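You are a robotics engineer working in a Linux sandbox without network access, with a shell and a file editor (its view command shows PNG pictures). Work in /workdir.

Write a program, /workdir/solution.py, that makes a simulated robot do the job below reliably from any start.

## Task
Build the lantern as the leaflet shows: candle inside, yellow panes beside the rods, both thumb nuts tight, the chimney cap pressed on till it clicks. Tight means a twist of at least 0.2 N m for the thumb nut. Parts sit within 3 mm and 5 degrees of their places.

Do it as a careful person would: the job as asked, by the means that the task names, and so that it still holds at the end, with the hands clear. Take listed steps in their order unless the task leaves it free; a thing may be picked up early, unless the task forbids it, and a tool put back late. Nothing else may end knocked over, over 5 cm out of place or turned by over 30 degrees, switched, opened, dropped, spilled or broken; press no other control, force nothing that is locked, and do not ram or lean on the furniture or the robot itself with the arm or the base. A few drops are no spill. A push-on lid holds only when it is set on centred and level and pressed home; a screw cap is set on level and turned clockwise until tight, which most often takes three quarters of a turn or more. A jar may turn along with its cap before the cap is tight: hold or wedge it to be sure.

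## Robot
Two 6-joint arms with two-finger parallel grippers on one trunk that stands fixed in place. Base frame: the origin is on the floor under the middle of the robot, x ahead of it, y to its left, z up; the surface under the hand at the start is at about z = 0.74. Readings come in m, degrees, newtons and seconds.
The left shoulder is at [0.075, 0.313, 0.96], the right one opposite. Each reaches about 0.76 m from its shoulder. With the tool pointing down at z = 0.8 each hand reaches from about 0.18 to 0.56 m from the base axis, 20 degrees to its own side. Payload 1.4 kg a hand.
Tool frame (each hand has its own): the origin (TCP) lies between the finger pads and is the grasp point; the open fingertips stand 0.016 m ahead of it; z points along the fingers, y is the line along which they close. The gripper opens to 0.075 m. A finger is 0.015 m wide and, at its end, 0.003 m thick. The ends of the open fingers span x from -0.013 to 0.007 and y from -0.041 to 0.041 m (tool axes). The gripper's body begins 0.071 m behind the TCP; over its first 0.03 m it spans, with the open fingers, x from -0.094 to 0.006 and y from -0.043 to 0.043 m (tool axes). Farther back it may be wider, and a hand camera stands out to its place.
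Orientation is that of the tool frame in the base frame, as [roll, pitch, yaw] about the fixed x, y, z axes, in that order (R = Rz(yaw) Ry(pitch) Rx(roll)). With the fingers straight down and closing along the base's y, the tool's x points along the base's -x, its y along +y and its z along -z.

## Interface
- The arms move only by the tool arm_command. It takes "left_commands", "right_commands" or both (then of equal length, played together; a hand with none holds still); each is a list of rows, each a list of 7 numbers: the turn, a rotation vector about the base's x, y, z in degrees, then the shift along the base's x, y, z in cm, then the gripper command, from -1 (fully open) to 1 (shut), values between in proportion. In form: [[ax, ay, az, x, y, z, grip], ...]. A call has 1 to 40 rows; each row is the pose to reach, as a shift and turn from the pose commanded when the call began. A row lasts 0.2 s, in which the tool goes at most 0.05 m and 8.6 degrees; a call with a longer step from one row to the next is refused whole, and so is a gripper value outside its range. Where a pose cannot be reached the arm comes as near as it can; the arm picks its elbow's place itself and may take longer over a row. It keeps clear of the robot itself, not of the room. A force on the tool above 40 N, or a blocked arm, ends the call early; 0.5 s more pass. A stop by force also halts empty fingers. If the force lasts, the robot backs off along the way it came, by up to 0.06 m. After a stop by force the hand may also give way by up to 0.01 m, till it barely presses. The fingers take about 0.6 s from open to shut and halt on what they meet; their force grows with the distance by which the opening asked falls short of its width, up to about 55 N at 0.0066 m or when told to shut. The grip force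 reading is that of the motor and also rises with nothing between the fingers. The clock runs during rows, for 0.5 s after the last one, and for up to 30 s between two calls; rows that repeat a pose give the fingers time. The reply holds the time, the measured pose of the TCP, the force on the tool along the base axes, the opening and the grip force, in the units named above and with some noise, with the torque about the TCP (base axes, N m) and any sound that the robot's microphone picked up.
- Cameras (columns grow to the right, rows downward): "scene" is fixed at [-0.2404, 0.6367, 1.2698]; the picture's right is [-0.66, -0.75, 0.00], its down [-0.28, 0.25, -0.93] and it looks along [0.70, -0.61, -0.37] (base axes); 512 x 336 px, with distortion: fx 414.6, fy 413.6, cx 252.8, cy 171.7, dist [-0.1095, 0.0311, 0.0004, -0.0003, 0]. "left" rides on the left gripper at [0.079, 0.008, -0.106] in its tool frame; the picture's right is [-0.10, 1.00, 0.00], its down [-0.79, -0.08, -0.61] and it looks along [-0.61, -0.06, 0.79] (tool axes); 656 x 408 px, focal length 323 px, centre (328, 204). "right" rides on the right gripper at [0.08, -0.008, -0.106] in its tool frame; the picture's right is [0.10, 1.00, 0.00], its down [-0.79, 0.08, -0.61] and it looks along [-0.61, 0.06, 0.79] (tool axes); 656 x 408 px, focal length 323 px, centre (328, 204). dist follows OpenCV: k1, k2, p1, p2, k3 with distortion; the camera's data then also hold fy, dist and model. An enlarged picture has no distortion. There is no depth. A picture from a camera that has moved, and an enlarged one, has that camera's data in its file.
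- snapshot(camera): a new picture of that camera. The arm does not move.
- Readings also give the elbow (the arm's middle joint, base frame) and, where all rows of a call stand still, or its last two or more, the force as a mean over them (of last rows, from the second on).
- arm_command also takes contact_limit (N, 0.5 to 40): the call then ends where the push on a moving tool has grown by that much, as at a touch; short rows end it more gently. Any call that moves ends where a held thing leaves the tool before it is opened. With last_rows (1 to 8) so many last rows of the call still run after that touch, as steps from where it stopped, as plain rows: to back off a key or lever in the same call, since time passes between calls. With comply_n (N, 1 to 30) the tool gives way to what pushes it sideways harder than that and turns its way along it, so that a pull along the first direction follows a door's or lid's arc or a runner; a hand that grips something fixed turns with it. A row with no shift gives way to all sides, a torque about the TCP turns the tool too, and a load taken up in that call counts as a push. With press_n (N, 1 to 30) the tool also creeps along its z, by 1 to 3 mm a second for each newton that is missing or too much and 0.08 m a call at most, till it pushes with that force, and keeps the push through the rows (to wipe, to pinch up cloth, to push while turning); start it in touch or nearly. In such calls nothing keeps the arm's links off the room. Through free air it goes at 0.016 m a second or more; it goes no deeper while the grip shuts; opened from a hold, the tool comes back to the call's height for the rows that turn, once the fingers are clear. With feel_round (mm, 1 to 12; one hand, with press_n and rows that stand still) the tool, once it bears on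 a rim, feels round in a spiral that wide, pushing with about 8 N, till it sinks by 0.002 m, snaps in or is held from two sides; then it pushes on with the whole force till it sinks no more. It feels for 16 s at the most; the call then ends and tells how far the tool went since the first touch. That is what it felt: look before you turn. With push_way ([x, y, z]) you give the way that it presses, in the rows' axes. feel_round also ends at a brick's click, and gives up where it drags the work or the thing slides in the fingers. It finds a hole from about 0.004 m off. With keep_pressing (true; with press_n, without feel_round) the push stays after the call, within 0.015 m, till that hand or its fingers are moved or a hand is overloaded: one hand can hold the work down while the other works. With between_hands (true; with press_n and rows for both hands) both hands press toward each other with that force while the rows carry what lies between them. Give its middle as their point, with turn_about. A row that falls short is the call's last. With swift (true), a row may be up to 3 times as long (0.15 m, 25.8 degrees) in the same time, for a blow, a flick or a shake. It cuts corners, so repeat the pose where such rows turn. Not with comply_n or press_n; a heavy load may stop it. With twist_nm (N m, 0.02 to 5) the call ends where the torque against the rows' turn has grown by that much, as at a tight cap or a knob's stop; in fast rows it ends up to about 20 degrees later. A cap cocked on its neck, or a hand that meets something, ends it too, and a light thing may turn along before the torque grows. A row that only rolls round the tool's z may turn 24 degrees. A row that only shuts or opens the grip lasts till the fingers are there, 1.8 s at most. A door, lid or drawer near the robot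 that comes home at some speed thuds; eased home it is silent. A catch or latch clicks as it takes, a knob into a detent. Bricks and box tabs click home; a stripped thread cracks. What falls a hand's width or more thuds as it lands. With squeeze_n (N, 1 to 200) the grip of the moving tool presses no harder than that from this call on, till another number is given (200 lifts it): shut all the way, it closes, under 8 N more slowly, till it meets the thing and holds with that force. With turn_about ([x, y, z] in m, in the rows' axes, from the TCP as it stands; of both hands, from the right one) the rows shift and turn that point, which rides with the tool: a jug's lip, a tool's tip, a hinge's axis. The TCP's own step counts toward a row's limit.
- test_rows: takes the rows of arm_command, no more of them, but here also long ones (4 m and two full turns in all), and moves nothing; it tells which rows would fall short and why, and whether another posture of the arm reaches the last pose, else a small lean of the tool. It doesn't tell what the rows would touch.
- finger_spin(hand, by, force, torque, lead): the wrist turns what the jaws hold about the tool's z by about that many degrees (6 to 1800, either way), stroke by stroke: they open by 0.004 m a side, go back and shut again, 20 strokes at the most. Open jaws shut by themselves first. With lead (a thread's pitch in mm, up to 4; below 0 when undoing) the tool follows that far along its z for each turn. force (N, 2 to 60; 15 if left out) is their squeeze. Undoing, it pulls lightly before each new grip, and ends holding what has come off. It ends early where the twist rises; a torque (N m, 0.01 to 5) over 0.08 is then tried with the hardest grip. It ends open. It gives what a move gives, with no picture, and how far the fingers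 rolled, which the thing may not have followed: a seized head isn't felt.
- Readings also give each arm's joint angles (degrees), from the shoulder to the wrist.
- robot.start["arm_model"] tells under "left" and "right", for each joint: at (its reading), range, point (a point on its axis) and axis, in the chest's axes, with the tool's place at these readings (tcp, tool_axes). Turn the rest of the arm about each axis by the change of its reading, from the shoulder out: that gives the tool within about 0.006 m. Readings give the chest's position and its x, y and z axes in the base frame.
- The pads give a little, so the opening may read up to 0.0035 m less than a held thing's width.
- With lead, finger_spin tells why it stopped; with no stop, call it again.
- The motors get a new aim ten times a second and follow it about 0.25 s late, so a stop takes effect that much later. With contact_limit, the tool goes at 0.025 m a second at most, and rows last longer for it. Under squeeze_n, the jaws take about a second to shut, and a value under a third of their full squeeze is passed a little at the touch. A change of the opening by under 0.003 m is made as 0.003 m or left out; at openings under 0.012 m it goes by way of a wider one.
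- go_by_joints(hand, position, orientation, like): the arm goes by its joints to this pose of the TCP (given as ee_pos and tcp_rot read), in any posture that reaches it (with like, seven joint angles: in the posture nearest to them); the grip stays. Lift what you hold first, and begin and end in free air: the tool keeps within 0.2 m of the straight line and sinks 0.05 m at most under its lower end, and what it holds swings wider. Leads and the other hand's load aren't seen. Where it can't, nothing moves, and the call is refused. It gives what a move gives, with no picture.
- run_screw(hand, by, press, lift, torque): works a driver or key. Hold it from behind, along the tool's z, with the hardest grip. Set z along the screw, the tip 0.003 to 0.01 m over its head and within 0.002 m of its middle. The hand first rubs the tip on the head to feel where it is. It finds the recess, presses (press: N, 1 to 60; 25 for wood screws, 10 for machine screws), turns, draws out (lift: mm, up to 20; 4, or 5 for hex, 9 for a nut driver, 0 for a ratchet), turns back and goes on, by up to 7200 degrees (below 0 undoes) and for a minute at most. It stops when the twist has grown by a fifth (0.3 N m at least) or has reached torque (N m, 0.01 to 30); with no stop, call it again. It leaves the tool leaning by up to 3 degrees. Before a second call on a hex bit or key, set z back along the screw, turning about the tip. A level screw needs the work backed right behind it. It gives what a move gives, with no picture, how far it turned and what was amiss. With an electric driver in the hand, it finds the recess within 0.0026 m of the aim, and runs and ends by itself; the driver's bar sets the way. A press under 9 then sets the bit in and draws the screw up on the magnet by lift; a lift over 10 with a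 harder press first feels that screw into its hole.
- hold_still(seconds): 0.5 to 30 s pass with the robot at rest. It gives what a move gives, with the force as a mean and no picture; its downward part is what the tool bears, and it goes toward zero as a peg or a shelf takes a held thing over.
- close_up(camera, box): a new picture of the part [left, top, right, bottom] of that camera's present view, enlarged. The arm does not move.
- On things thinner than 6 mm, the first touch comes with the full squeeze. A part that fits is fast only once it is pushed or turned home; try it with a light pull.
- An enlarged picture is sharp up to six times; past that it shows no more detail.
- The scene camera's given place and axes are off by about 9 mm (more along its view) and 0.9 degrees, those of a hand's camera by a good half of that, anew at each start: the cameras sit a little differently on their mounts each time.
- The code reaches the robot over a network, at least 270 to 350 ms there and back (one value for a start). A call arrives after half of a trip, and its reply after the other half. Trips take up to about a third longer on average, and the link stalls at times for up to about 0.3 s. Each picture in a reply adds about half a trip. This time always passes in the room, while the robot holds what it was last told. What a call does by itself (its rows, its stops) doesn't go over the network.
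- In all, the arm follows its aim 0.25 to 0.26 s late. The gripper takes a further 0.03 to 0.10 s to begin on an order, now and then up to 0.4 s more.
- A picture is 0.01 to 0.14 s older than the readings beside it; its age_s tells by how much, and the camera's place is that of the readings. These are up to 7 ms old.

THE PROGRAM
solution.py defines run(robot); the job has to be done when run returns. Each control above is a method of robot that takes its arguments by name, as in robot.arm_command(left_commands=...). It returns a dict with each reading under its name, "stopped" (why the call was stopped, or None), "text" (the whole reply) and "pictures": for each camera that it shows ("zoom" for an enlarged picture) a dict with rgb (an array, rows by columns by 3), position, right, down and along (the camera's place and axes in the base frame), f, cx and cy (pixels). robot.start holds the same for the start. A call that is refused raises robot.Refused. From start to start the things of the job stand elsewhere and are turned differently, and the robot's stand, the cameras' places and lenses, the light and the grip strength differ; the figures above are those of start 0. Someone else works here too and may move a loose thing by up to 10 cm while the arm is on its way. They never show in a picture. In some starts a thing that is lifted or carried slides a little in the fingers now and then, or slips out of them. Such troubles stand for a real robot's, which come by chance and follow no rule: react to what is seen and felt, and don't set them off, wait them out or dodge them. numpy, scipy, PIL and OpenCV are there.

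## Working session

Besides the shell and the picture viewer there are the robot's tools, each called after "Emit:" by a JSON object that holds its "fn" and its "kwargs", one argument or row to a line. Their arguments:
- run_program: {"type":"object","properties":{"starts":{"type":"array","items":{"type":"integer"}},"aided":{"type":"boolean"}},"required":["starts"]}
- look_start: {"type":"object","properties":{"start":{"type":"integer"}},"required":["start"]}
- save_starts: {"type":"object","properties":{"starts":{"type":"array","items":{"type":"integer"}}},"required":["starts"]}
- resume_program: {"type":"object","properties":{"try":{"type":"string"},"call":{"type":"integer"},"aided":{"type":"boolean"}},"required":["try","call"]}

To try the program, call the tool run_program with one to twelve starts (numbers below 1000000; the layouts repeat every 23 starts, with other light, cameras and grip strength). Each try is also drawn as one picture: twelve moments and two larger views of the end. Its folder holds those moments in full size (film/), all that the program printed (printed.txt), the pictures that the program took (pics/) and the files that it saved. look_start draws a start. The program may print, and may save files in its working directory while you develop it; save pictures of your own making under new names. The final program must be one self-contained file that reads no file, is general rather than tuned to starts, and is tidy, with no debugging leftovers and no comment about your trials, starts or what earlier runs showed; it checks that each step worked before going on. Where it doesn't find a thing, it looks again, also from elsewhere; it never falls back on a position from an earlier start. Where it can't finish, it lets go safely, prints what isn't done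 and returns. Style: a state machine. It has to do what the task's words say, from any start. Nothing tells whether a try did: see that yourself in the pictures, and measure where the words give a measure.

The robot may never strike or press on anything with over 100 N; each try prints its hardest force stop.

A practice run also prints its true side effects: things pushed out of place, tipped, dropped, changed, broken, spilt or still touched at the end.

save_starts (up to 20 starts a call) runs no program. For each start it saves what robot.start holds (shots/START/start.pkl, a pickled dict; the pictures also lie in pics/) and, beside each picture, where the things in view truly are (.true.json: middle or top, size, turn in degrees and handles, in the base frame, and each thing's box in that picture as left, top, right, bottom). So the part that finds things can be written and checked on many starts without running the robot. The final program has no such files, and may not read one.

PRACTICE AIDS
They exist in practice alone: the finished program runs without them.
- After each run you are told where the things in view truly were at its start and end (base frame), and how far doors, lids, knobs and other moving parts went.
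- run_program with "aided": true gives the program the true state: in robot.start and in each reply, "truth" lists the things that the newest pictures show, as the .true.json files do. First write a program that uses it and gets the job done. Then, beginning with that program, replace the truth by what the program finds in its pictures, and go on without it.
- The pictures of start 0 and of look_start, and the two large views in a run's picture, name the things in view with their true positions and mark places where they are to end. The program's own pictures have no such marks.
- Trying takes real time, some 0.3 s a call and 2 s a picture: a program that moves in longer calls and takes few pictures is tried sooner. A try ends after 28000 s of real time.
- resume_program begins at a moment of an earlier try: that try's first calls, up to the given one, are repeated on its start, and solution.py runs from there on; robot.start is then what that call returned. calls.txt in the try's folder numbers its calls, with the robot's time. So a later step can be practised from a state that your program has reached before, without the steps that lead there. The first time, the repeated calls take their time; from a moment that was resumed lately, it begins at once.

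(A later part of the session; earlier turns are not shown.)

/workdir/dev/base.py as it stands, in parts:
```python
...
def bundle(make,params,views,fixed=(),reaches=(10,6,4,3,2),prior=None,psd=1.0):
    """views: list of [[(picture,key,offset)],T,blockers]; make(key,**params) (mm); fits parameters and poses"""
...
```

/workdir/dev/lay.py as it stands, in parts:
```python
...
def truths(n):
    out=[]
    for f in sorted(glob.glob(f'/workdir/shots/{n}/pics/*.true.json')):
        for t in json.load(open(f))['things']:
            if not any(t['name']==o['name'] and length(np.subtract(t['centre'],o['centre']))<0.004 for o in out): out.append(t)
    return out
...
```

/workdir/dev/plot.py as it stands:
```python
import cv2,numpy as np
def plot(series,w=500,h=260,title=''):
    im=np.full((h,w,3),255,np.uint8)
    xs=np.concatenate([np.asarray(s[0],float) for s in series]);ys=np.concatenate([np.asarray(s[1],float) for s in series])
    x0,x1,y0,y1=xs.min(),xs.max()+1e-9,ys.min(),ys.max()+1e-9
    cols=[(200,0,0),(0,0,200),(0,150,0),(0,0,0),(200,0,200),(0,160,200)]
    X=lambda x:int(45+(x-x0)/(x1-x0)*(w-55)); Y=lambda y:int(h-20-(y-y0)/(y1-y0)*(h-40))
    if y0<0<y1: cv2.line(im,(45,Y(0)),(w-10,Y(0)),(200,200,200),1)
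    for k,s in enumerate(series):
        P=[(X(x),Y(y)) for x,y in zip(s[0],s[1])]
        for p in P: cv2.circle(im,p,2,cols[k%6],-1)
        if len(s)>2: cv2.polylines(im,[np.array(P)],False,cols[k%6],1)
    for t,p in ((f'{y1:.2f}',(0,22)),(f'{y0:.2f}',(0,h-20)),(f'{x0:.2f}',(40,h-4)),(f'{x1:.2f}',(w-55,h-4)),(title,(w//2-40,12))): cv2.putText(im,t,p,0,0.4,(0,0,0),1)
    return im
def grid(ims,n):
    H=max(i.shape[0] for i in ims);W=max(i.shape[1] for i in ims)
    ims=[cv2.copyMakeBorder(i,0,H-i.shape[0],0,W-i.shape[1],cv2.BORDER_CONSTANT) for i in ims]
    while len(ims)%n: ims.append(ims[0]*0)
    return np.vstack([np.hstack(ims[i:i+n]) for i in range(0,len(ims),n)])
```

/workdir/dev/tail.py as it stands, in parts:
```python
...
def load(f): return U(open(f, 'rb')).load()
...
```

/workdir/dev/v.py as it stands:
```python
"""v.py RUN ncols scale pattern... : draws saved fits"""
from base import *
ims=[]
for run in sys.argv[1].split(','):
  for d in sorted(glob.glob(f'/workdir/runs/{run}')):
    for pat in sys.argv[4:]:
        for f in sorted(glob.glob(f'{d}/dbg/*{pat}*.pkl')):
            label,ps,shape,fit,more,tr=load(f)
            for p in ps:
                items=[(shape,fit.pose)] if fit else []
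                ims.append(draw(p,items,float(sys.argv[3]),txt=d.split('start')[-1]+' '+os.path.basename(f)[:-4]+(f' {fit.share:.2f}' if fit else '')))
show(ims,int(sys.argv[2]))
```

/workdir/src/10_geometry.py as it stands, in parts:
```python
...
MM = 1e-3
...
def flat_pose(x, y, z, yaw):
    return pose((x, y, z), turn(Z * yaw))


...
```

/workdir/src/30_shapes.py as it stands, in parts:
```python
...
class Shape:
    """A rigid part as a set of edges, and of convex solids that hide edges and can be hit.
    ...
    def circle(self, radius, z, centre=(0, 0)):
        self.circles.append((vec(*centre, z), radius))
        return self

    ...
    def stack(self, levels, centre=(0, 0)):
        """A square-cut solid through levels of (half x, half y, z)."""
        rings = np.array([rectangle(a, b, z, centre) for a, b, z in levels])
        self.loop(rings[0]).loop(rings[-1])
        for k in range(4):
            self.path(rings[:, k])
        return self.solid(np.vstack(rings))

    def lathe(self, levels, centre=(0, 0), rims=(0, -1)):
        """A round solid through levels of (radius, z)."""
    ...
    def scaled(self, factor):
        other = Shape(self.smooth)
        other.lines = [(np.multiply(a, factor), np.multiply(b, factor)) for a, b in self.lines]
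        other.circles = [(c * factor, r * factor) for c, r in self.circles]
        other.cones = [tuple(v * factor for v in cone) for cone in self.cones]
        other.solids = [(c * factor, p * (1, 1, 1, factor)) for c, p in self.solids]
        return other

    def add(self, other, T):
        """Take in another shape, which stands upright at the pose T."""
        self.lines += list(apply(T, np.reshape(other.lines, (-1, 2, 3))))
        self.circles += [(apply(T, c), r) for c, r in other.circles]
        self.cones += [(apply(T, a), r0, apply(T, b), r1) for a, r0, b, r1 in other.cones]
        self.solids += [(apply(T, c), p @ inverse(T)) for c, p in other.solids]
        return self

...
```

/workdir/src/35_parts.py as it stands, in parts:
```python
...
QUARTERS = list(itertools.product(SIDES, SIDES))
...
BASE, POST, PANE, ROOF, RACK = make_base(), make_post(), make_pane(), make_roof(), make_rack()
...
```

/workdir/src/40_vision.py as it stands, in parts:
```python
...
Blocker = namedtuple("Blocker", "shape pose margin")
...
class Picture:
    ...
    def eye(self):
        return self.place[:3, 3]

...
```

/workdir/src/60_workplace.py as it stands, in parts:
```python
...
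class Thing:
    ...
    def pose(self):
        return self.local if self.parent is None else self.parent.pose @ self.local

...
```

```bash
cd /workdir; W=230 ./s 026 'fetch roof'
```

```text
## /workdir/runs/026_start0
67 t160 ===== fetch roof
69 t169 refresh roof share 0.93 n 591 [[607.6 -243.1 751.9] yaw 85.0 lean 0.2] [-4.68 2.35 -1.22 0.31 0.13 -0.34]
72 t176 shut 0.02 [-4.2 0.26 -2.96 -0.11 -0.54 0.15]
77 t187 anchor share 0.00 n 0 [[285.3 -21.2 740. ] yaw 80.5 lean 0.0] [0. 0. 0. 0. 0. 0.] 
77 t187 observe roof share 0.96 n 916 [[283.5 -23.2 893.1] yaw 81.0 lean 1.8] [-0.5 0.23 -2.87 0.7 0.31 0.25] vs truth [0.2 0.4 1.1] tilt 2 
78 t193 poised [-1.21 -0.65 -5.22]
79 t196 poised [-1.74 -1.12 0.24]
80 t199 poised [0.56 0.16 -1.29]
81 t201 lowered [-0.58 -0.50 5.49] [0.01, -0.27, 0.46, -0.29, 0.03, -0.06]
83 t201 anchor share 0.79 n 28 [[285.8 -20.6 740.3] yaw 80.5 lean 0.1] [0.64 -0.43 0.3 -0.02 -0.08 -0.05] 
83 t201 observe roof share 0.96 n 993 [[284.2 -21.6 876.4] yaw 80.5 lean 0.3] [0.02 0.31 0.16 -0.02 -0.26 0.09] vs truth [-0. -0.6 0.4] tilt 0 
84 t204 lowered [-0.50 -0.75 -0.14] [0.03, -0.35, -0.68, 1.07, -0.05, 0.06]
86 t204 observe roof share 0.96 n 994 [[284.8 -22.1 870.9] yaw 80.5 lean 0.1] [-0.26 -0.25 0.38 -0.01 -0.14 -0.05] vs truth [0.5 -1. 0.9] tilt 0 
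91 t212 observe roof share 0.93 n 1130 [[285.8 -22.2 870.9] yaw 80.3 lean 0.1] [-0.91 -0.69 0.93 -0.01 -0.05 -0.22] vs truth [0.5 -1.1 0.9] tilt 0 
91 t212 ===== fetch nut
93 t220 refresh nut share 0.93 n 137 [[394.1 -194.2 741.2] yaw -0.0 lean 0.1] [-1.86 -0.47 -1.27 -0.12 0.12 -0.01]
96 t228 shut 0.02 [-0.13 0.32 -0.37 -0.04 -0.15 -0.11]
101 t240 observe nut share 0.98 n 74 [[300. 56.2 900.7] yaw -24.7 lean 0.6] [0.09 0.33 -1.75 0.07 0.33 -0. ] vs truth [-0. -0.3 -0.7] tilt 1 
102 t246 poised [0.12 -1.01 -0.85]
103 t249 poised [-0.36 -0.36 -1.38 ]
104 t251 lowered [0.67 -0.45 5.78] [-0.15, -0.11, -0.52, 0.63, 0.07, -0.13]
106 t251 anchor share 0.79 n 405 [[286.1 -20.3 739.9] yaw 80.3 lean 0.2] [0.2 -0.98 -0.12 -0.16 -0.08 -0.05] 
106 t251 observe nut share 0.99 n 74 [[298.3 58.4 879.5] yaw -24.9 lean 0.3] [-0.54 -0.07 -0.08 -0.01 0.14 -0. ] vs truth [0.2 -0.3 -1. ] tilt 0 
106 t251 ===== tighten 
115 t287 stroke 40 False 0.02 0.89 [[298. 58.1 894.4] yaw 119.9 lean 179.5] [0.04, 0.42, -0.48, 0.56, -0.11, 0.49] [52.9, 30.7, 84.3, 61.6, 0.8, -112.1] [-0.08, 0.05, 0.13]
116 t287 [([0.29, 0.05, 0.88], -108.0, [0.87, 0.89])]
124 t317 stroke 40 False 0.02 0.89 [[297.4 57.9 893.1] yaw 120.0 lean 179.4] [0.12, 0.42, -0.17, 0.29, -0.2, 0.52] [53.0, 30.7, 84.6, 61.4, 0.7, -112.0] [0.06, -0.12, 0.1]
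125 t317 [([0.29, 0.05, 0.88], 15.0, [0.87, 0.89])]
133 t348 stroke 40 False 0.02 0.89 [[298.3 58.1 894.8] yaw 119.7 lean 179.7] [-0.04, 0.26, -0.28, 0.34, 0.04, 0.36] [52.8, 30.6, 84.5, 61.4, 0.9, -112.2] [0.08, -0.17, 0.12]
134 t348 [([0.29, 0.05, 0.88], 143.0, [0.87, 0.89])]
142 t376 stroke 40 False 0.02 0.89 [[298.4 57.1 895.3] yaw 119.8 lean 179.2] [0.0, 0.51, -0.88, 1.16, -0.31, 0.45] [52.8, 30.8, 83.9, 62.2, 0.6, -112.1] [0.02, -0.16, 0.08]
143 t376 [([0.29, 0.05, 0.88], -83.0, [0.87, 0.89])]
151 t407 stroke 40 False 0.02 0.89 [[298.9 56.7 895.7] yaw 119.6 lean 179.3] [0.04, 0.05, -0.28, 0.59, -0.61, 0.22] [52.9, 30.4, 84.5, 61.7, 0.3, -112.3] [-0.17, -0.03, 0.09]
152 t407 [([0.29, 0.05, 0.88], 52.0, [0.87, 0.89])]
160 t438 stroke 40 False 0.02 0.89 [[298.5 57.2 894.8] yaw 119.8 lean 179.5] [0.02, 0.18, -0.24, 0.44, -0.37, 0.42] [52.9, 30.5, 84.5, 61.5, 0.5, -112.1] [-0.08, -0.08, 0.08]
161 t438 [([0.29, 0.05, 0.88], -173.0, [0.87, 0.89])]
169 t469 stroke 40 False 0.02 0.89 [[298.6 57. 894.1] yaw 119.7 lean 179.3] [0.02, 0.3, -0.26, 0.47, -0.43, 0.33] [52.9, 30.6, 84.5, 61.5, 0.5, -112.2] [-0.1, -0.09, 0.05]
170 t469 [([0.29, 0.05, 0.88], -38.0, [0.87, 0.89])]
178 t500 stroke 40 False 0.02 0.89 [[298.4 57.3 893.8] yaw 119.4 lean 179.7] [0.02, -0.07, 0.43, -0.25, -0.29, 0.01] [52.9, 30.2, 85.2, 60.8, 0.6, -112.5] [-0.17, 0.05, 0.07]
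179 t500 [([0.29, 0.05, 0.88], 97.0, [0.87, 0.89])]
187 t529 stroke 40 False 0.02 0.89 [[298.3 57.1 894.6] yaw 119.8 lean 179.5] [0.08, -0.11, 0.28, -0.06, -0.49, 0.36] [52.9, 30.2, 85.1, 61.0, 0.4, -112.2] [-0.18, 0.18, 0.13]
188 t529 [([0.29, 0.05, 0.88], -128.0, [0.87, 0.88])]
196 t557 twist stop stopped in row 11 (right hand): the held thing left the tool; the commanded pose is now the measured one
196 t557 TROUBLE tighten stopped in row 11 (right hand): the held thing left the tool; the commanded pose is now the measured one
196 t557 ===== recover 
199 t561 ===== find 
204 t573 seen_at nut share 0.96 n 287 [[298.1 57.9 873.1] yaw 80.3 lean 0.3] [-0.77 0.35 -0.26 0.18 -0.27 -0.01] 0.86
204 t573 ===== fetch nut
209 t587 shut 0.02 [0.06 -0.27 -0.26 -0.03 0.11 0.19]
213 t597 observe nut share 0.99 n 39 [[298.8 57.7 872.8] yaw 80.2 lean 0.1] [-0.24 -0.34 -0.32 -0.02 0.13 0. ] vs truth [0.8 0.6 -1.6] tilt 0 
213 t597 ===== tighten 
221 t628 twist stop stopped in row 16 (left hand): the held thing left the tool; the commanded pose is now the measured one
221 t628 TROUBLE tighten stopped in row 16 (left hand): the held thing left the tool; the commanded pose is now the measured one
221 t628 ===== recover 
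224 t633 ===== find 
228 t638 seen_at nut share 0.95 n 307 [[298.3 57.9 873.4] yaw 80.3 lean 0.4] [-0.17 0.12 -0.02 0.01 -0.38 -0. ] 0.87
228 t638 ===== fetch nut
233 t653 shut 0.02 [-0.1 0.19 -0.69 -0.2 -0.05 0.17]
237 t665 observe nut share 0.99 n 38 [[298.5 58. 873.2] yaw 80.1 lean 0.3] [-0.22 -0.12 -0.17 0.27 -0.21 -0. ] vs truth [0.7 -0.1 -1.3] tilt 0 
237 t665 ===== tighten 
245 t699 twist stop stopped in row 17 (left hand): the held thing left the tool; the commanded pose is now the measured one
245 t699 TROUBLE tighten stopped in row 17 (left hand): the held thing left the tool; the commanded pose is now the measured one
245 t699 ===== recover 
248 t703 ===== find 
252 t709 seen_at nut share 0.96 n 248 [[298.1 57.6 872.6] yaw 80.3 lean 0.3] [-0.53 0.18 -0.77 -0.19 -0.29 -0.01] 0.89
252 t709 ===== fetch nut
257 t723 shut 0.02 [-0.11 0.49 -0.45 -0.11 0.05 0.07]
261 t733 observe nut share 0.99 n 38 [[298.5 57.9 873.1] yaw 80.4 lean 0.2] [-0.47 -0.02 -0.26 0.18 -0.15 -0. ] vs truth [0.7 -0.2 -1.4] tilt 0 
261 t733 ===== tighten 
270 t763 twist stop stopped in row 3 (left hand): the held thing left the tool; the commanded pose is now the measured one
270 t763 TROUBLE tighten stopped in row 3 (left hand): the held thing left the tool; the commanded pose is now the measured one
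270 t763 ===== recover 
270 t763 END
## /workdir/runs/026_start2
71 t174 ===== fetch roof
73 t182 refresh roof share 0.89 n 566 [[653.7 -324.4 749.8] yaw -3.6 lean 0.1] [-4.48 -1.31 -2.17 0.14 0.5 -0.11]
76 t190 shut 0.02 [1.2 -0.03 -0.02 0.03 0.15 0.05]
81 t204 anchor share 0.00 n 0 [[282.2 -20.6 740. ] yaw 79.8 lean 0.0] [0. 0. 0. 0. 0. 0.] 
81 t204 observe roof share 0.95 n 793 [[280.8 -27.8 892.5] yaw 79.4 lean 1.9] [-2.41 -1.52 -2.19 0.56 -0.14 -0.07] vs truth [0.5 -0.7 1.5] tilt 2 
82 t209 poised [-1.06 -2.04 -1.40]
83 t212 poised [-0.39 -1.25 -1.59 ]
84 t215 poised [-0.43 -0.56 -0.96]
85 t217 lowered [-0.97 -0.57 5.33] [-0.03, 0.07, 0.02, 0.18, 0.18, 0.07]
87 t217 anchor share 0.00 n 0 [[282.2 -20.7 740. ] yaw 79.8 lean 0.0] [0. 0. 0. 0. 0. 0.] 
87 t217 observe roof share 0.94 n 789 [[281.5 -21.7 874.9] yaw 80.0 lean 0.3] [-0.18 0.07 0.06 -0.01 -0.17 0.04] vs truth [0.4 -0.9 0.9] tilt 0 
88 t221 lowered [0.20 1.29 1.63] [-0.12, -0.57, -0.84, 1.02, 0.37, 0.12]
90 t221 anchor share 0.00 n 0 [[282.2 -20.8 740. ] yaw 79.7 lean 0.0] [0. 0. 0. 0. 0. 0.] 
90 t221 observe roof share 0.94 n 777 [[283. -19.8 871.6] yaw 80.0 lean 0.2] [-0.12 -0.14 0.56 0.03 0.23 -0.03] vs truth [0.8 -0.1 1.6] tilt 0 
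91 t225 lowered [0.56 1.62 2.35] [-0.06, -0.85, -0.63, 0.73, 0.23, 0.02]
93 t225 anchor share 0.00 n 0 [[282.2 -20.8 740. ] yaw 79.7 lean 0.0] [0. 0. 0. 0. 0. 0.] 
93 t225 observe roof share 0.95 n 777 [[283.1 -19.9 871.6] yaw 79.9 lean 0.2] [-0.27 -0.02 -0.1 -0.03 0.48 -0.02] vs truth [0.8 -0.1 1.6] tilt 1 
94 t228 lowered [0.76 1.80 2.22] [0.13, -0.93, -0.48, 0.5, -0.12, -0.09]
96 t228 anchor share 0.00 n 0 [[282.2 -20.8 740. ] yaw 79.7 lean 0.0] [0. 0. 0. 0. 0. 0.] 
96 t228 observe roof share 0.95 n 779 [[283.3 -19.9 871.6] yaw 79.8 lean 0.4] [-0.6 0.1 -0.02 0.01 0.54 -0.02] vs truth [0.8 -0.1 1.6] tilt 1 
97 t232 lowered [0.89 1.22 2.07] [0.06, -0.66, -0.85, 0.96, -0.14, -0.13]
99 t232 anchor share 0.00 n 0 [[282.2 -20.8 740. ] yaw 79.7 lean 0.0] [0. 0. 0. 0. 0. 0.] 
99 t232 observe roof share 0.94 n 784 [[283.3 -19.9 871.7] yaw 79.8 lean 0.3] [-0.01 0.38 0.26 -0. 0.12 0.08] vs truth [0.9 -0.1 1.7] tilt 1 
100 t235 lowered [0.68 1.21 2.23] [0.12, -0.6, -1.0, 1.16, -0.18, -0.07]
102 t235 anchor share 0.00 n 0 [[282.2 -20.9 740. ] yaw 79.7 lean 0.0] [0. 0. 0. 0. 0. 0.] 
102 t235 observe roof share 0.94 n 783 [[283.4 -19.9 871.7] yaw 79.7 lean 0.3] [0.03 0.07 0.18 -0.01 0.01 0.01] vs truth [1. -0.1 1.7] tilt 1 
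103 t239 lowered [0.60 1.28 2.41] [0.14, -0.6, -1.04, 1.22, -0.19, -0.08]
105 t239 anchor share 0.00 n 0 [[282.2 -20.9 740. ] yaw 79.7 lean 0.0] [0. 0. 0. 0. 0. 0.] 
105 t239 observe roof share 0.95 n 783 [[283.4 -19.9 871.7] yaw 79.7 lean 0.3] [-0.05 -0.07 -0.05 -0.01 0.01 -0. ] vs truth [1. -0.1 1.7] tilt 1 
106 t243 lowered [0.64 1.24 2.36] [0.14, -0.59, -1.04, 1.22, -0.19, -0.06]
108 t243 anchor share 0.00 n 0 [[282.2 -20.9 740. ] yaw 79.6 lean 0.0] [0. 0. 0. 0. 0. 0.] 
108 t243 observe roof share 0.94 n 783 [[283.4 -19.9 871.7] yaw 79.7 lean 0.3] [-0.01 -0.02 0.04 0.02 0.01 -0.01] vs truth [1. -0.1 1.7] tilt 1 
109 t246 lowered [0.58 1.65 2.49] [0.17, -0.93, -0.59, 0.68, -0.18, -0.13]
111 t246 anchor share 0.00 n 0 [[282.2 -20.9 740. ] yaw 79.6 lean 0.0] [0. 0. 0. 0. 0. 0.] 
111 t246 observe roof share 0.95 n 778 [[283.5 -20. 871.7] yaw 79.7 lean 0.5] [-0.41 -0.31 -0.22 -0. 0.42 -0.04] vs truth [1. -0.1 1.7] tilt 1 
112 t250 lowered [1.05 1.08 2.56] [0.0, -0.71, -0.92, 1.08, -0.07, -0.03]
112 t250 TROUBLE insert the roof does not go home
112 t250 ===== recover 
113 t252 ===== find 
116 t254 anchor share 0.00 n 0 [[282.3 -20.9 740. ] yaw 79.6 lean 0.0] [0. 0. 0. 0. 0. 0.] 
116 t254 observe roof share 0.95 n 811 [[281. -22. 897.4] yaw 79.6 lean 0.4] [-0.11 0.46 -0.77 -0.06 0.35 -0.05] vs truth [0.8 -0.9 1.4] tilt 1 
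117 t260 poised [-1.02 -1.10 -0.71]
118 t263 poised [-0.31 -0.64 -0.30]
119 t266 poised [0.15 -0.73 -0.02]
120 t268 lowered [-0.19 -0.45 4.56] [-0.03, 0.18, 0.09, -0.06, 0.03, 0.08]
122 t268 anchor share 0.00 n 0 [[282.3 -20.9 740. ] yaw 79.6 lean 0.0] [0. 0. 0. 0. 0. 0.] 
122 t268 observe roof share 0.94 n 792 [[282.7 -22. 874.4] yaw 79.8 lean 0.4] [-0.33 -0.66 0.27 0.07 -0.04 -0.02] vs truth [0.6 -1. 1.4] tilt 1 
123 t272 lowered [0.93 1.64 1.62 ] [-0.16, -0.39, -1.04, 1.07, 0.34, 0.07]
125 t272 anchor share 0.00 n 0 [[282.3 -20.9 740. ] yaw 79.6 lean 0.0] [0. 0. 0. 0. 0. 0.] 
125 t272 observe roof share 0.95 n 781 [[283.6 -19.9 871.7] yaw 79.7 lean 0.2] [-0.21 -0.34 0.47 -0.02 0.2 -0.09] vs truth [0.3 -0.1 1.7] tilt 0 
126 t275 lowered [1.13 1.92 2.23 ] [-0.06, -0.84, -0.57, 0.53, 0.18, 0.02]
128 t275 anchor share 0.00 n 0 [[282.3 -20.9 740. ] yaw 79.6 lean 0.0] [0. 0. 0. 0. 0. 0.] 
128 t275 observe roof share 0.95 n 781 [[283.6 -20. 871.7] yaw 79.7 lean 0.3] [-0.65 -0.13 0.11 0.01 0.57 -0.08] vs truth [0.2 0.9 1.7] tilt 1 
129 t279 lowered [1.16 1.45 2.19 ] [0.01, -0.62, -0.91, 0.97, -0.05, -0.03]
131 t279 anchor share 0.00 n 0 [[282.3 -20.9 740. ] yaw 79.6 lean 0.0] [0. 0. 0. 0. 0. 0.] 
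131 t279 observe roof share 0.95 n 779 [[283.6 -20. 871.8] yaw 79.7 lean 0.3] [0.03 0.02 0.04 -0.02 0.17 0.02] vs truth [1.1 0.9 1.8] tilt 1 
132 t283 lowered [0.95 1.89 2.24 ] [0.18, -0.77, -0.72, 0.71, -0.23, -0.12]
134 t283 anchor share 0.00 n 0 [[282.3 -20.9 740. ] yaw 79.6 lean 0.0] [0. 0. 0. 0. 0. 0.] 
134 t283 observe roof share 0.95 n 782 [[283.7 -20. 871.8] yaw 79.7 lean 0.4] [-0.3 -0.04 0.16 0. 0.3 -0.03] vs truth [1.1 0.9 1.8] tilt 1 
135 t287 lowered [1.52 1.48 2.66] [-0.15, -0.77, -0.8, 0.83, 0.15, -0.05]
137 t287 anchor share 0.00 n 0 [[282.3 -20.9 740. ] yaw 79.6 lean 0.0] [0. 0. 0. 0. 0. 0.] 
137 t287 observe roof share 0.94 n 785 [[283.7 -19.9 871.9] yaw 79.7 lean 0.3] [-0.14 0.66 0.12 -0.03 0.37 0.09] vs truth [1.2 0.9 1.9] tilt 1 
138 t291 lowered [0.45 1.90 2.73] [0.21, -0.69, -0.99, 1.1, -0.17, -0.13]
140 t291 anchor share 0.00 n 0 [[282.3 -20.9 740. ] yaw 79.6 lean 0.0] [0. 0. 0. 0. 0. 0.] 
140 t291 observe roof share 0.95 n 781 [[283.7 -20. 871.8] yaw 79.7 lean 0.3] [-0.21 -0.23 -0.17 0.03 0.1 -0.02] vs truth [1.2 0.9 1.8] tilt 1 
141 t295 lowered [0.74 1.57 2.47] [0.14, -0.59, -1.07, 1.2, -0.17, -0.09]
143 t295 anchor share 0.00 n 0 [[282.3 -20.9 740. ] yaw 79.6 lean 0.0] [0. 0. 0. 0. 0. 0.] 
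143 t295 observe roof share 0.94 n 781 [[283.7 -20. 871.8] yaw 79.7 lean 0.3] [-0.06 -0.04 -0.04 -0.01 0.01 0. ] vs truth [1.2 0.8 1.8] tilt 1 
144 t298 lowered [0.76 1.51 2.43] [0.14, -0.59, -1.06, 1.19, -0.17, -0.08]
146 t298 anchor share 0.00 n 0 [[282.4 -20.9 740. ] yaw 79.6 lean 0.0] [0. 0. 0. 0. 0. 0.] 
146 t298 observe roof share 0.94 n 782 [[283.7 -20. 871.8] yaw 79.7 lean 0.3] [-0.04 -0.01 0.07 0. 0.02 -0. ] vs truth [1.2 0.8 1.8] tilt 1 
147 t302 lowered [0.75 1.48 2.50] [0.14, -0.58, -1.09, 1.24, -0.19, -0.08]
147 t302 TROUBLE insert the roof does not go home
147 t302 ===== recover 
148 t304 ===== find 
152 t310 anchor share 0.00 n 0 [[282.4 -20.7 740. ] yaw 79.7 lean 0.0] [0. 0. 0. 0. 0. 0.] 
152 t310 observe roof share 0.96 n 938 [[281.2 -20.7 896.1] yaw 79.9 lean 0.3] [1.2 1.33 -0.94 -0.16 0.22 0.1 ] vs truth [0.8 1.1 1.1] tilt 0 
153 t315 poised [-0.16 -0.88 -0.22]
154 t318 poised [0.12 1.32 0.33 ]
155 t322 poised [-0.55 -0.55 -0.60]
156 t324 lowered [-0.77 0.09 4.55] [0.05, 0.13, 0.19, -0.23, 0.03, -0.24]
158 t324 anchor share 0.00 n 0 [[282.4 -20.7 740. ] yaw 79.7 lean 0.0] [0. 0. 0. 0. 0. 0.] 
158 t324 observe roof share 0.96 n 930 [[282.6 -21.5 874.4] yaw 79.6 lean 0.3] [-0.56 -0.58 0.55 0.04 -0.06 -0.08] vs truth [0.3 1.3 1.4] tilt 0 
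159 t328 lowered [-0.20 1.77 2.08] [0.09, -0.76, -0.73, 0.89, 0.14, -0.17]
161 t328 anchor share 0.19 n 12 [[285.6 -11.6 747.8] yaw 79.7 lean 0.5] [9.49 -1.57 7.85 -0.31 -0.4 0.03] 
161 t328 observe roof share 0.96 n 930 [[283.1 -20.1 872. ] yaw 79.7 lean 0.1] [-0.44 -0.76 0.44 0.03 0.41 -0.18] vs truth [-0.3 0.6 2. ] tilt 0 
162 t332 lowered [1.17 1.19 2.51] [-0.1, -0.85, -0.69, 0.8, 0.06, -0.16]
164 t332 anchor share 0.23 n 17 [[284.4 -9. 750.6] yaw 79.7 lean 0.6] [11.91 0.08 10.6 -0.39 -0.49 -0.06] 
164 t332 observe roof share 0.96 n 933 [[283.3 -20.1 871.8] yaw 79.7 lean 0.2] [-0.49 0.47 -0.07 -0.01 0.54 0.05] vs truth [0.8 0.6 1.8] tilt 1 
165 t336 lowered [0.78 0.68 2.24] [0.08, -0.55, -1.13, 1.42, -0.25, -0.14]
167 t336 anchor share 0.30 n 12 [[287.4 -11.8 747.9] yaw 79.8 lean 0.5] [9.64 -3.38 7.86 -0.32 -0.43 0.09] 
167 t336 observe roof share 0.96 n 937 [[283.3 -20.1 871.9] yaw 79.6 lean 0.2] [0.03 0.28 0.04 -0.01 -0.01 0.02] vs truth [0.8 0.6 1.9] tilt 1 
168 t340 lowered [0.68 0.84 2.26] [0.08, -0.63, -1.02, 1.28, -0.2, -0.15]
170 t340 anchor share 0.00 n 0 [[282.4 -20.7 740. ] yaw 79.7 lean 0.0] [0. 0. 0. 0. 0. 0.] 
170 t340 observe roof share 0.96 n 937 [[283.3 -20.1 871.9] yaw 79.6 lean 0.2] [0.06 0.1 0.09 0.01 0.04 0. ] vs truth [0.9 0.6 1.9] tilt 1 
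171 t344 lowered [0.65 0.99 2.33] [0.08, -0.66, -0.98, 1.22, -0.17, -0.18]
173 t344 anchor share 0.00 n 0 [[282.4 -20.7 740. ] yaw 79.7 lean 0.0] [0. 0. 0. 0. 0. 0.] 
173 t344 observe roof share 0.96 n 937 [[283.4 -20.1 871.8] yaw 79.7 lean 0.3] [-0.13 0.24 -0.1 -0.02 0.08 0.01] vs truth [0.8 0.6 1.8] tilt 1 
174 t348 lowered [0.43 0.90 2.33] [0.14, -0.66, -1.02, 1.3, -0.25, -0.19]
176 t348 anchor share 0.38 n 17 [[285.4 -9.1 750.4] yaw 79.7 lean 0.6] [11.96 -0.94 10.42 -0.4 -0.5 -0.02] 
176 t348 observe roof share 0.96 n 937 [[283.3 -19.9 871.9] yaw 79.7 lean 0.2] [0.07 0.03 0. 0.02 0.04 -0.01] vs truth [-0.1 0.8 1.9] tilt 1 
177 t352 lowered [0.45 1.06 2.33 ] [0.16, -0.59, -1.1, 1.35, -0.27, -0.23]
179 t352 anchor share 0.00 n 0 [[282.4 -20.7 740. ] yaw 79.7 lean 0.0] [0. 0. 0. 0. 0. 0.] 
179 t352 observe roof share 0.96 n 940 [[283.3 -19.9 872. ] yaw 79.7 lean 0.3] [-0.11 0.05 0.13 -0.01 0. 0. ] vs truth [-0.2 0.8 2. ] tilt 1 
180 t355 lowered [0.53 1.05 2.34] [0.12, -0.67, -0.99, 1.23, -0.22, -0.21]
182 t355 anchor share 0.00 n 0 [[282.4 -20.7 740. ] yaw 79.7 lean 0.0] [0. 0. 0. 0. 0. 0.] 
182 t355 observe roof share 0.96 n 940 [[283.4 -19.9 871.9] yaw 79.7 lean 0.3] [-0.05 -0.03 -0.06 -0. 0.05 -0. ] vs truth [-0.1 0.8 1.9] tilt 1 
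183 t360 lowered [0.47 0.98 2.28] [0.15, -0.64, -1.02, 1.28, -0.26, -0.22]
183 t360 TROUBLE insert the roof does not go home
183 t360 ===== recover 
184 t362 ===== find 
185 t365 TROUBLE insert left hand out of reach, approached as far as the arm can
185 t365 ===== recover 
185 t365 END
```

```bash
cd /workdir && grep -E '^#(18[0-7]|19[3-7]) ' runs/026_start0/replies.txt | sed -E "s/\| left_[^|]*//g; s/right_//g; s/\| tcp_rot[^|]*//" | cut -c1-420; grep -E '^#(21[89]|22[012]|24[345]|26[89]|270) ' runs/026_start0/replies.txt | sed -E "s/\| right_[^|]*//g; s/left_//g; s/\| tcp_rot[^|]*//" | cut -c1-420; grep -E "^(116|125|134|143|152|161|170|179|188) " runs/026_start0/trace.txt; grep '^#185 ' runs/026_start2/replies.txt | cut -c1-900
```

```text
#180 arm_command {'commands': 2} t: 501.4 | ee_pos: [0.2871, 0.07, 0.8987] | force: [1.4, 1.5, 0.3] | moment: [-0.03, 0.11, 0.05] | opening: 0.0236 | gripper_force: 10.6 | joint angles: [52.9, 30.3, 0.0, 85.1, 61.0, 89.4, 112.5]
#181 arm_command {'commands': 1} t: 502.6 | ee_pos: [0.2877, 0.0705, 0.8993] | force: [1.0, 1.1, -0.2] | mean force: [1.02, 0.78, -0.44] | moment: [0.04, 0.0, 0.05] | opening: 0.0467 | gripper_force: 0.1 | joint angles: [52.8, 30.3, 0.0, 85.1, 60.9, 89.4, 112.5]
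#182 arm_command {'commands': 21} t: 507.7 | ee_pos: [0.2879, 0.0724, 0.8999] | force: [1.6, 1.1, 0.5] | moment: [-0.03, 0.04, -0.08] | opening: 0.0467 | gripper_force: 0.2 | joint angles: [58.4, 45.9, 0.0, 58.1, 71.7, 89.2, -1.4]
#183 arm_command {'commands': 29} t: 514.3 | ee_pos: [0.2862, 0.0742, 0.8995] | force: [-0.6, -1.7, 0.8] | moment: [-0.05, 0.03, -0.06] | opening: 0.0467 | gripper_force: 0.1 | joint angles: [63.9, 30.8, 0.0, 83.9, 61.1, 89.1, -110.3]
#184 arm_command {'commands': 1, 'squeeze_n': 12} t: 515.6 | ee_pos: [0.2862, 0.0731, 0.8999] | force: [-4.4, -6.6, -2.5] | moment: [0.03, -0.08, -0.09] | opening: 0.0316 | gripper_force: 0.1 | joint angles: [63.8, 30.8, 0.0, 83.8, 61.5, 89.1, -110.4]
#185 arm_command {'commands': 2} t: 516.8 | ee_pos: [0.2853, 0.074, 0.9] | force: [-1.5, -1.9, -0.2] | mean force: [-0.56, -0.3, -0.04] | moment: [0.0, -0.05, 0.0] | opening: 0.0247 | gripper_force: 10.5 | joint angles: [64.0, 30.8, 0.0, 83.9, 61.3, 89.1, -110.3]
#186 arm_command {'commands': 20, 'twist_nm': 0.12} t: 523.7 | ee_pos: [0.2887, 0.0726, 0.8962] | force: [0.7, -0.2, -0.3] | moment: [-0.07, -0.05, 0.12] | opening: 0.0235 | gripper_force: 14.2 | joint angles: [58.5, 46.2, 0.0, 58.5, 71.0, 89.5, -2.2]
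#187 arm_command {'commands': 20, 'twist_nm': 0.12} t: 529.3 | ee_pos: [0.2871, 0.0701, 0.8996] | force: [8.1, 8.1, 3.0] | moment: [-0.18, 0.18, 0.13] | opening: 0.0235 | gripper_force: 13.9 | joint angles: [52.9, 30.2, 0.0, 85.1, 61.0, 89.6, 112.2]
#193 arm_command {'commands': 1, 'squeeze_n': 12} t: 545.2 | ee_pos: [0.2849, 0.073, 0.8995] | force: [-4.0, -7.9, -1.3] | moment: [0.07, -0.07, -0.07] | opening: 0.0355 | gripper_force: 0.0 | joint angles: [64.0, 30.7, 0.0, 84.0, 61.5, 89.0, -110.3]
#194 arm_command {'commands': 2} t: 546.4 | ee_pos: [0.2852, 0.0737, 0.9002] | force: [-2.1, -2.7, 0.0] | mean force: [-1.93, -3.41, -0.15] | moment: [0.14, -0.08, -0.03] | opening: 0.0245 | gripper_force: 14.8 | joint angles: [64.0, 30.7, 0.0, 83.8, 61.5, 89.0, -110.4]
#195 arm_command {'commands': 20, 'twist_nm': 0.12} t: 551.3 | ee_pos: [0.2886, 0.0725, 0.896] | force: [-6.0, -10.2, -1.1] | moment: [-0.04, -0.07, 0.2] | opening: 0.0236 | gripper_force: 9.8 | joint angles: [58.5, 46.4, 0.0, 58.1, 71.3, 89.4, -2.8]
#196 arm_command {'commands': 20, 'twist_nm': 0.12} t: 556.9 | ee_pos: [0.3063, 0.0669, 0.8938] | force: [0.0, -0.6, -0.1] | moment: [0.0, -0.08, 0.0] | opening: 0.0 | gripper_force: 42.3 | joint angles: [52.2, 40.0, 0.0, 69.5, 64.9, 92.5, 57.7] | stopped in row 11 (right hand): the held thing left the tool; the commanded pose is now the measured one
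#197 arm_command {'commands': 2} t: 558.1 | ee_pos: [0.3055, 0.067, 0.8945] | force: [-0.9, -1.7, -0.8] | moment: [0.0, -0.03, 0.0] | opening: 0.0 | gripper_force: 42.8 | joint angles: [52.3, 40.1, 0.0, 69.3, 65.1, 92.3, 57.7]
#218 arm_command {'commands': 11} t: 618.1 | ee_pos: [0.2932, 0.0543, 0.8957] | force: [0.4, 1.2, -0.8] | moment: [0.02, -0.01, -0.03] | opening: 0.0467 | gripper_force: 0.1 | joint angles: [39.4, 13.0, 0.0, 109.5, 56.6, 89.9, 109.5] 
#219 arm_command {'commands': 1, 'squeeze_n': 12} t: 620.5 | ee_pos: [0.2932, 0.0543, 0.8953] | force: [0.3, 1.1, 1.1] | moment: [-0.05, -0.01, 0.01] | opening: 0.0252 | gripper_force: 12.6 | joint angles: [39.4, 13.0, 0.0, 109.8, 56.3, 89.9, 109.5] 
#220 arm_command {'commands': 2} t: 621.7 | ee_pos: [0.2932, 0.0543, 0.8953] | force: [-0.4, -0.1, 0.4] | mean force: [-0.06, 0.4, -0.24] | moment: [-0.03, -0.01, -0.01] | opening: 0.0252 | gripper_force: 12.8 | joint angles: [39.4, 13.0, 0.0, 109.8, 56.3, 89.9, 109.5] 
#221 arm_command {'commands': 21, 'twist_nm': 0.12} t: 627.8 | ee_pos: [0.3124, 0.0454, 0.8939] | force: [0.1, 0.1, -0.4] | moment: [-0.04, -0.06, 0.01] | opening: 0.0 | gripper_force: 5.9 | joint angles: [42.8, 24.4, 0.0, 93.8, 56.1, 91.6, 27.5] | stopped in row 16 (left hand): the held thing left the tool; the commanded pose is now the measured one
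#222 arm_command {'commands': 2} t: 629.0 | ee_pos: [0.31, 0.0478, 0.8938] | force: [-0.3, -0.3, -1.8] | moment: [-0.05, -0.06, 0.04] | opening: 0.0 | gripper_force: 5.6 | joint angles: [42.6, 24.4, 0.0, 93.9, 56.8, 91.4, 27.5] 
#243 arm_command {'commands': 1, 'squeeze_n': 12} t: 692.9 | ee_pos: [0.293, 0.0538, 0.8969] | force: [1.7, -1.2, -0.1] | moment: [-0.07, -0.07, -0.04] | opening: 0.0258 | gripper_force: 0.8 | joint angles: [39.5, 13.0, 0.0, 109.3, 57.0, 89.9, 109.4] 
#244 arm_command {'commands': 2} t: 694.1 | ee_pos: [0.2934, 0.0541, 0.8969] | force: [-0.4, 0.6, 0.2] | mean force: [-1.0, 0.79, -0.09] | moment: [-0.02, -0.03, -0.02] | opening: 0.0252 | gripper_force: 13.2 | joint angles: [39.4, 13.0, 0.0, 109.3, 57.0, 89.8, 109.4] 
#245 arm_command {'commands': 21, 'twist_nm': 0.12} t: 699.0 | ee_pos: [0.3086, 0.0465, 0.8957] | force: [1.9, -2.8, -0.2] | moment: [0.05, -0.07, 0.05] | opening: 0.01 | gripper_force: 0.0 | joint angles: [43.1, 24.6, 0.0, 93.2, 57.3, 90.9, 23.7] | stopped in row 17 (left hand): the held thing left the tool; the commanded pose is now the measured one
#268 arm_command {'commands': 2} t: 755.4 | ee_pos: [0.2932, 0.0542, 0.8966] | force: [0.2, -0.2, 0.5] | mean force: [-1.03, 1.05, -0.12] | moment: [0.06, 0.19, 0.01] | opening: 0.0253 | gripper_force: 10.2 | joint angles: [39.3, 13.0, 0.0, 109.5, 56.7, 89.8, 109.4] 
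#269 arm_command {'commands': 21, 'twist_nm': 0.12} t: 761.9 | ee_pos: [0.298, 0.0433, 0.8948] | force: [-2.9, 5.1, 0.2] | moment: [-0.1, 0.02, 0.09] | opening: 0.0185 | gripper_force: 3.2 | joint angles: [47.2, 25.3, 0.0, 92.5, 58.3, 89.4, -2.5] 
#270 arm_command {'commands': 19, 'twist_nm': 0.12} t: 763.1 | ee_pos: [0.2973, 0.0373, 0.8941] | force: [0.0, -1.3, -1.1] | moment: [-0.11, -0.04, 0.07] | opening: 0.0012 | gripper_force: 1.6 | joint angles: [48.9, 25.2, 0.0, 92.6, 57.6, 88.7, -13.8] | stopped in row 3 (left hand): the held thing left the tool; the commanded pose is now the measured one
116 t287 [([0.294, 0.057, 0.887], -108.0, [0.879, 0.894])]
125 t317 [([0.294, 0.057, 0.886], 15.0, [0.879, 0.894])]
134 t348 [([0.294, 0.057, 0.886], 143.0, [0.878, 0.893])]
143 t376 [([0.294, 0.057, 0.885], -83.0, [0.877, 0.892])]
152 t407 [([0.294, 0.057, 0.884], 52.0, [0.877, 0.892])]
161 t438 [([0.294, 0.057, 0.884], -173.0, [0.876, 0.891])]
170 t469 [([0.293, 0.057, 0.883], -38.0, [0.876, 0.891])]
179 t500 [([0.293, 0.057, 0.882], 97.0, [0.875, 0.89])]
188 t529 [([0.293, 0.057, 0.882], -128.0, [0.874, 0.889])]
#185 arm_command {'left_commands': 15} t: 365.1 | left_ee_pos: [0.0793, 0.0437, 1.0212] | left_tcp_rot: [159.8, 12.5, 82.6] | left_force: [1.2, -0.1, -1.7] | left_moment: [-0.03, 0.0, 0.01] | left_opening: 0.0246 | left_gripper_force: 0.1 | left_joint angles: [98.5, -5.4, 0.0, 101.8, 71.5, 110.5, 1.2] | left hand out of reach, approached as far as the arm can: row 8 (row 8: the arm would meet the robot's body; short by 0.006 m and 3.0 degrees) | right_ee_pos: [0.2657, -0.0102, 0.9542] | right_tcp_rot: [-179.0, 40.0, -102.0] | right_force: [0.4, 0.7, -3.2] | right_moment: [0.06, -0.02, 0.0] | right_opening: 0.0293 | right_gripper_force: 52.4 | right_joint angles: [49.4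, -4.9, 0.0, 121.1, 27.0, 73.0, -22.5]
```

```bash
cd /workdir && sed -n 40,75p dev/base.py; ls runs/026_start0/dbg | grep anchor | tr '\n' ' '; python3 dev/v.py '026_start0' 2 1.3 106_anchor 105_anchor 211_anchor 212_anchor
```

```text
                    bk=inverse(o.pose); keep&=~o.shape.hides(apply(bk,pic.eye),apply(bk@T,P),o.margin)
                if not keep.any(): continue
                px,n=px[keep],n[keep]; off,_=pic.edges_near(px,n,reach)
                off=np.take_along_axis(off,np.abs(off).argmin(1)[:,None],1)[:,0]
                m=EdgeMatch.__new__(EdgeMatch); m.picture,m.points,m.normals=pic,P[keep],n
                Jp=m.rates(T); Js=[]
                for k in names:
                    for e in (1e-4,-1e-4):
                        P2,_=shp(key,k,e).samples(eye,sp)
                        if len(P2)==len(P): break
                    Js.append(((pic.pixels(apply(T,P2[keep]))-px)*n).sum(1)/e if len(P2)==len(P) else 0*off)
                ok=np.abs(off)<1e3; data.append((vi,np.c_[Jp,np.array(Js).T][ok],off[ok]))
        nv=6*len(views); x=np.zeros(nv+len(names))
        for it in range(8):
            H=np.diag(np.r_[np.tile(1/np.square(prior[1]) if prior else [1e4]*3+[0.1]*3,len(views)),[1/psd**2]*len(names)]); b=np.zeros(len(x))
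            if prior: b[:nv]=np.diag(H)[:nv]*np.concatenate([step_between(v[1],t) for v,t in zip(views,prior[0])])
            R=[]
            for vi,J,r in data:
                ix=np.r_[6*vi:6*vi+6,nv:len(x)]; e=r-J@x[ix]; R.append(e)
                w=1/(1+(e/max(0.6,reach*0.25))**2)**2; H[np.ix_(ix,ix)]+=J.T@(J*w[:,None]); b[ix]+=J.T@(w*r)
            x=np.linalg.solve(H,b)
        for vi,v in enumerate(views): v[1]=nudged(v[1],x[6*vi:6*vi+6])
        for k,d in zip(names,x[nv:]): params[k]+=d
    sd=np.sqrt(np.diag(np.linalg.inv(H)))[nv:]
    print('median resid %.2f'%np.median(np.abs(np.concatenate(R))),' '.join(f'{k}={params[k]:.2f}({s:.2f})' for k,s in zip(names,sd)))
    return params
exec(compile(open('/workdir/dev/tail.py').read().replace("json.load(open('/workdir/dev/config.json'))","{}"),'tail','exec'))
def rundir(r):
    g=sorted(glob.glob(f'/workdir/runs/{r}*')); return g[-1]
007_anchor.pkl 009_anchor.pkl 011_anchor.pkl 013_anchor.pkl 016_anchor.pkl 018_anchor.pkl 020_anchor.pkl 022_anchor.pkl 044_anchor.pkl 046_anchor.pkl 067_anchor.pkl 076_anchor.pkl 077_anchor.pkl 082_anchor.pkl 083_anchor.pkl 085_anchor.pkl 086_anchor.pkl 090_anchor.pkl 091_anchor.pkl 100_anchor.pkl 101_anchor.pkl 105_anchor.pkl 106_anchor.pkl 206_anchor.pkl 212_anchor.pkl 213_anchor.pkl 230_anchor.pkl 236_anchor.pkl 237_anchor.pkl 254_anchor.pkl 260_anchor.pkl 261_anchor.pkl 
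```

View /workdir/tmp/a.png

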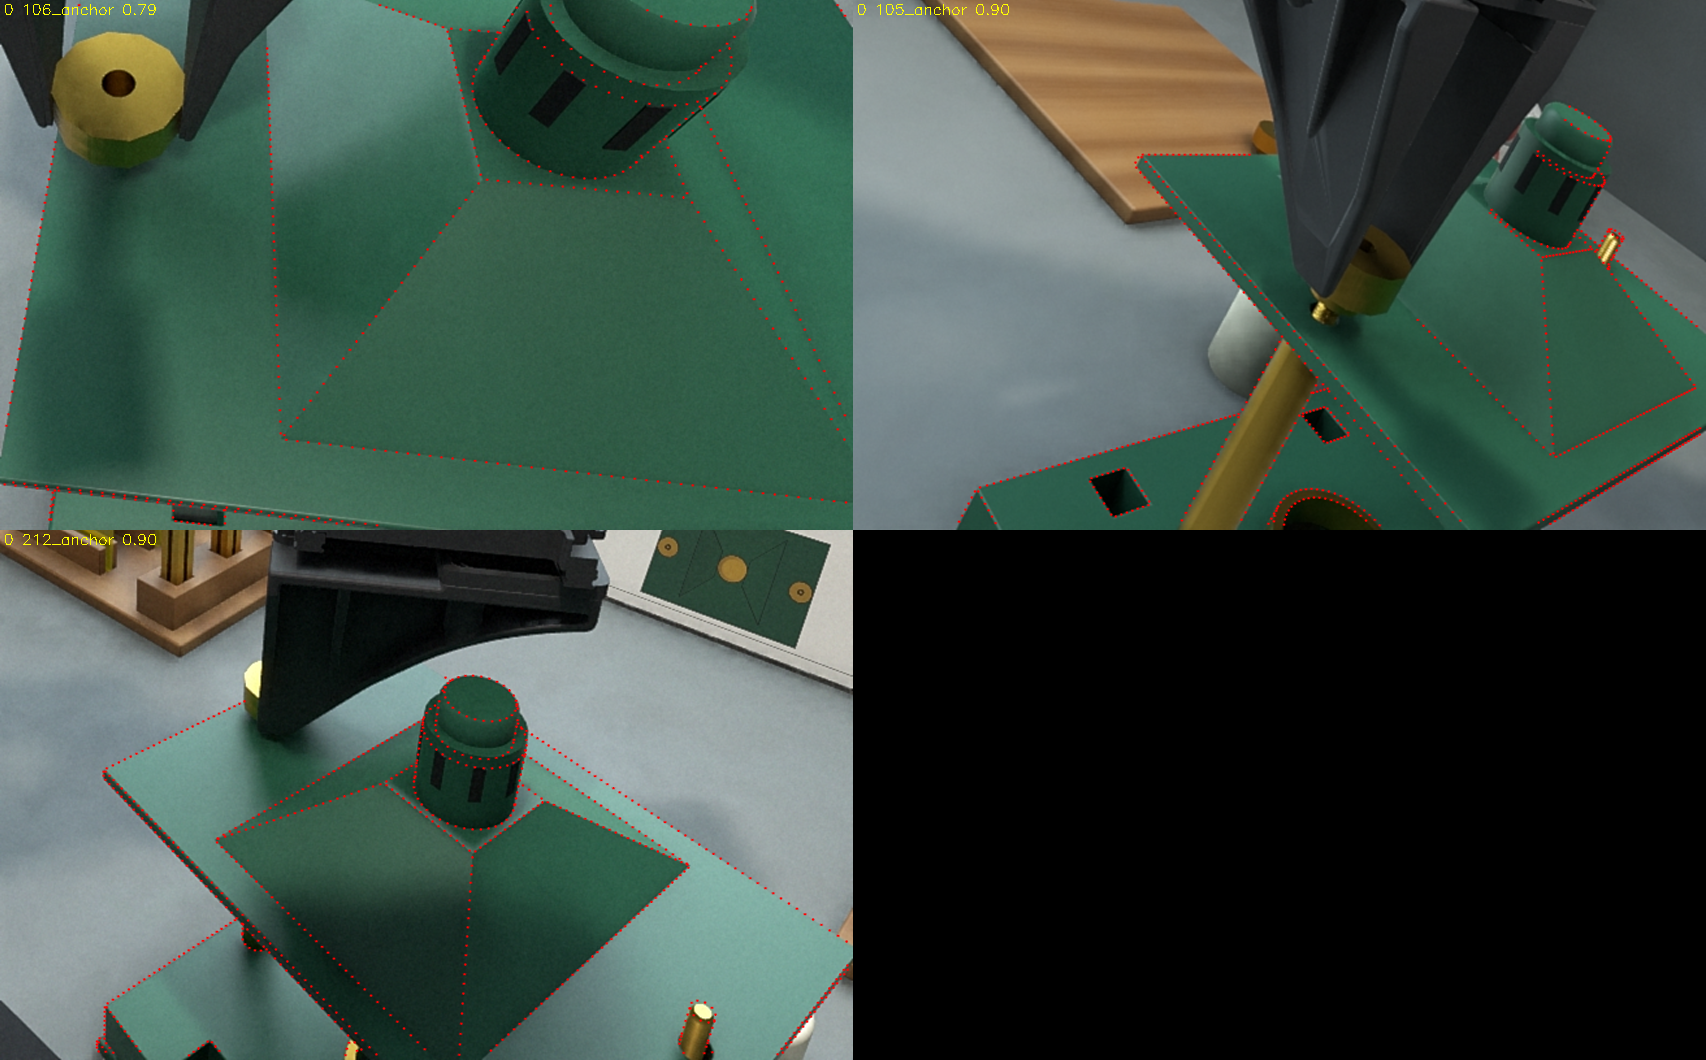

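```bash
cd /workdir && cat > dev/fitroof.py <<'E'
from base import *
def make(key,**p):
    s=Shape().stack([(p['a'],p['b'],0),(p['a'],p['b'],p['t'])]).stack([(p['pa'],p['pb'],p['t']),(p['top'],p['top'],p['h1'])])
    s.lathe([(p['r1'],p['h1']),(p['r1'],p['h2'])]); s.lathe([(p['r2'],p['h2']),(p['r2'],p['h3']-3),(p['r3'],p['h3'])],rims=(0,2))
    s.circle(4,p['t'],(80,0)).circle(4,p['t'],(-80,0))
    return Shape().add(BASE,np.eye(4)).add(s.scaled(MM),flat_pose(p['x'+key]*MM,p['y'+key]*MM,p['z']*MM,p['w'+key]))
P=dict(a=94,b=67,t=3.4,pa=48,pb=56.2,top=17,h1=27.5,r1=15,h2=49.6,r2=11.3,r3=10.3,h3=62,z=130)
views=[]
for key,run,lo in (('0','026_start0',95),('2','024_start2',345)):
    P.update({'x'+key:0,'y'+key:0,'w'+key:0})
    for f in sorted(glob.glob(f'/workdir/runs/{run}/dbg/*_anchor.pkl')):
        if int(f.split('/')[-1][:3])<lo: continue
        _,ps,shape,fit,more,tr=load(f)
        if fit.count>100: views.append([[(ps[0],key)],fit.pose,ps[0].blockers+([Blocker(POST,fit.pose@pose((.05*i,.05*j,.006)),0.001) for i,j in QUARTERS] if key=='2' else [])])
print(len(views))
bundle(make,P,views,reaches=(6,4,3,2))
bundle(make,dict(P,z=130),views,fixed=('z',),reaches=(4,3,2))
E
cd dev; time python3 fitroof.py; python3 - <<'E'
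from lay import *
for t in truths(2):
    if any(k in t['name'] for k in ('roof','base','cap','post')): print(t)
E
```

```text
29
median resid 0.21 a=94.12(0.04) b=66.81(0.03) t=4.09(0.03) pa=48.11(0.02) pb=56.13(0.03) top=17.09(0.02) h1=28.21(0.04) r1=15.03(0.02) h2=50.23(0.05) r2=11.52(0.03) r3=10.31(0.02) h3=62.75(0.04) z=130.38(0.06) x0=-0.97(0.05) y0=-0.33(0.06) w0=-0.33(0.03) x2=-0.70(0.07) y2=1.09(0.06) w2=-0.29(0.03)
median resid 0.20 a=94.17(0.04) b=66.81(0.03) t=4.13(0.03) pa=48.15(0.02) pb=56.15(0.03) top=17.09(0.02) h1=28.21(0.03) r1=15.02(0.02) h2=50.22(0.05) r2=11.57(0.03) r3=10.32(0.02) h3=62.81(0.04) x0=-1.03(0.06) y0=-0.35(0.06) w0=-0.38(0.03) x2=-0.93(0.07) y2=0.84(0.06) w2=-0.28(0.03)
{'name': 'lantern base', 'centre': [0.494, 0.018, 0.813], 'size': [0.188, 0.134, 0.146], 'yaw': -111.0, 'tilt': 0, 'foot_top_z': [0.74, 0.886], 'box': [0, 206, 113, 351]}
{'name': 'grooved post', 'centre': [0.603, 0.204, 0.812], 'size': [0.014, 0.014, 0.124], 'yaw': -81.0, 'tilt': 0, 'foot_top_z': [0.75, 0.874]}
{'name': 'grooved post', 'centre': [0.557, 0.197, 0.812], 'size': [0.014, 0.014, 0.124], 'yaw': -81.0, 'tilt': 0, 'foot_top_z': [0.75, 0.874]}
{'name': 'grooved post', 'centre': [0.512, 0.189, 0.812], 'size': [0.014, 0.014, 0.124], 'yaw': -81.0, 'tilt': 0, 'foot_top_z': [0.75, 0.874], 'box': [126, 265, 154, 294]}
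{'name': 'grooved post', 'centre': [0.466, 0.182, 0.812], 'size': [0.014, 0.014, 0.124], 'yaw': -81.0, 'tilt': 0, 'foot_top_z': [0.75, 0.874], 'box': [78, 241, 141, 312]}
{'name': 'lantern roof', 'centre': [0.646, -0.326, 0.781], 'size': [0.188, 0.134, 0.062], 'yaw': 176.0, 'tilt': 0, 'foot_top_z': [0.75, 0.812]}
{'name': 'chimney cap', 'centre': [0.494, -0.414, 0.752], 'size': [0.034, 0.034, 0.024], 'yaw': 11.0, 'tilt': 0, 'foot_top_z': [0.74, 0.764]}
real	0m9.837s
user	0m9.604s
sys	0m0.604s
```

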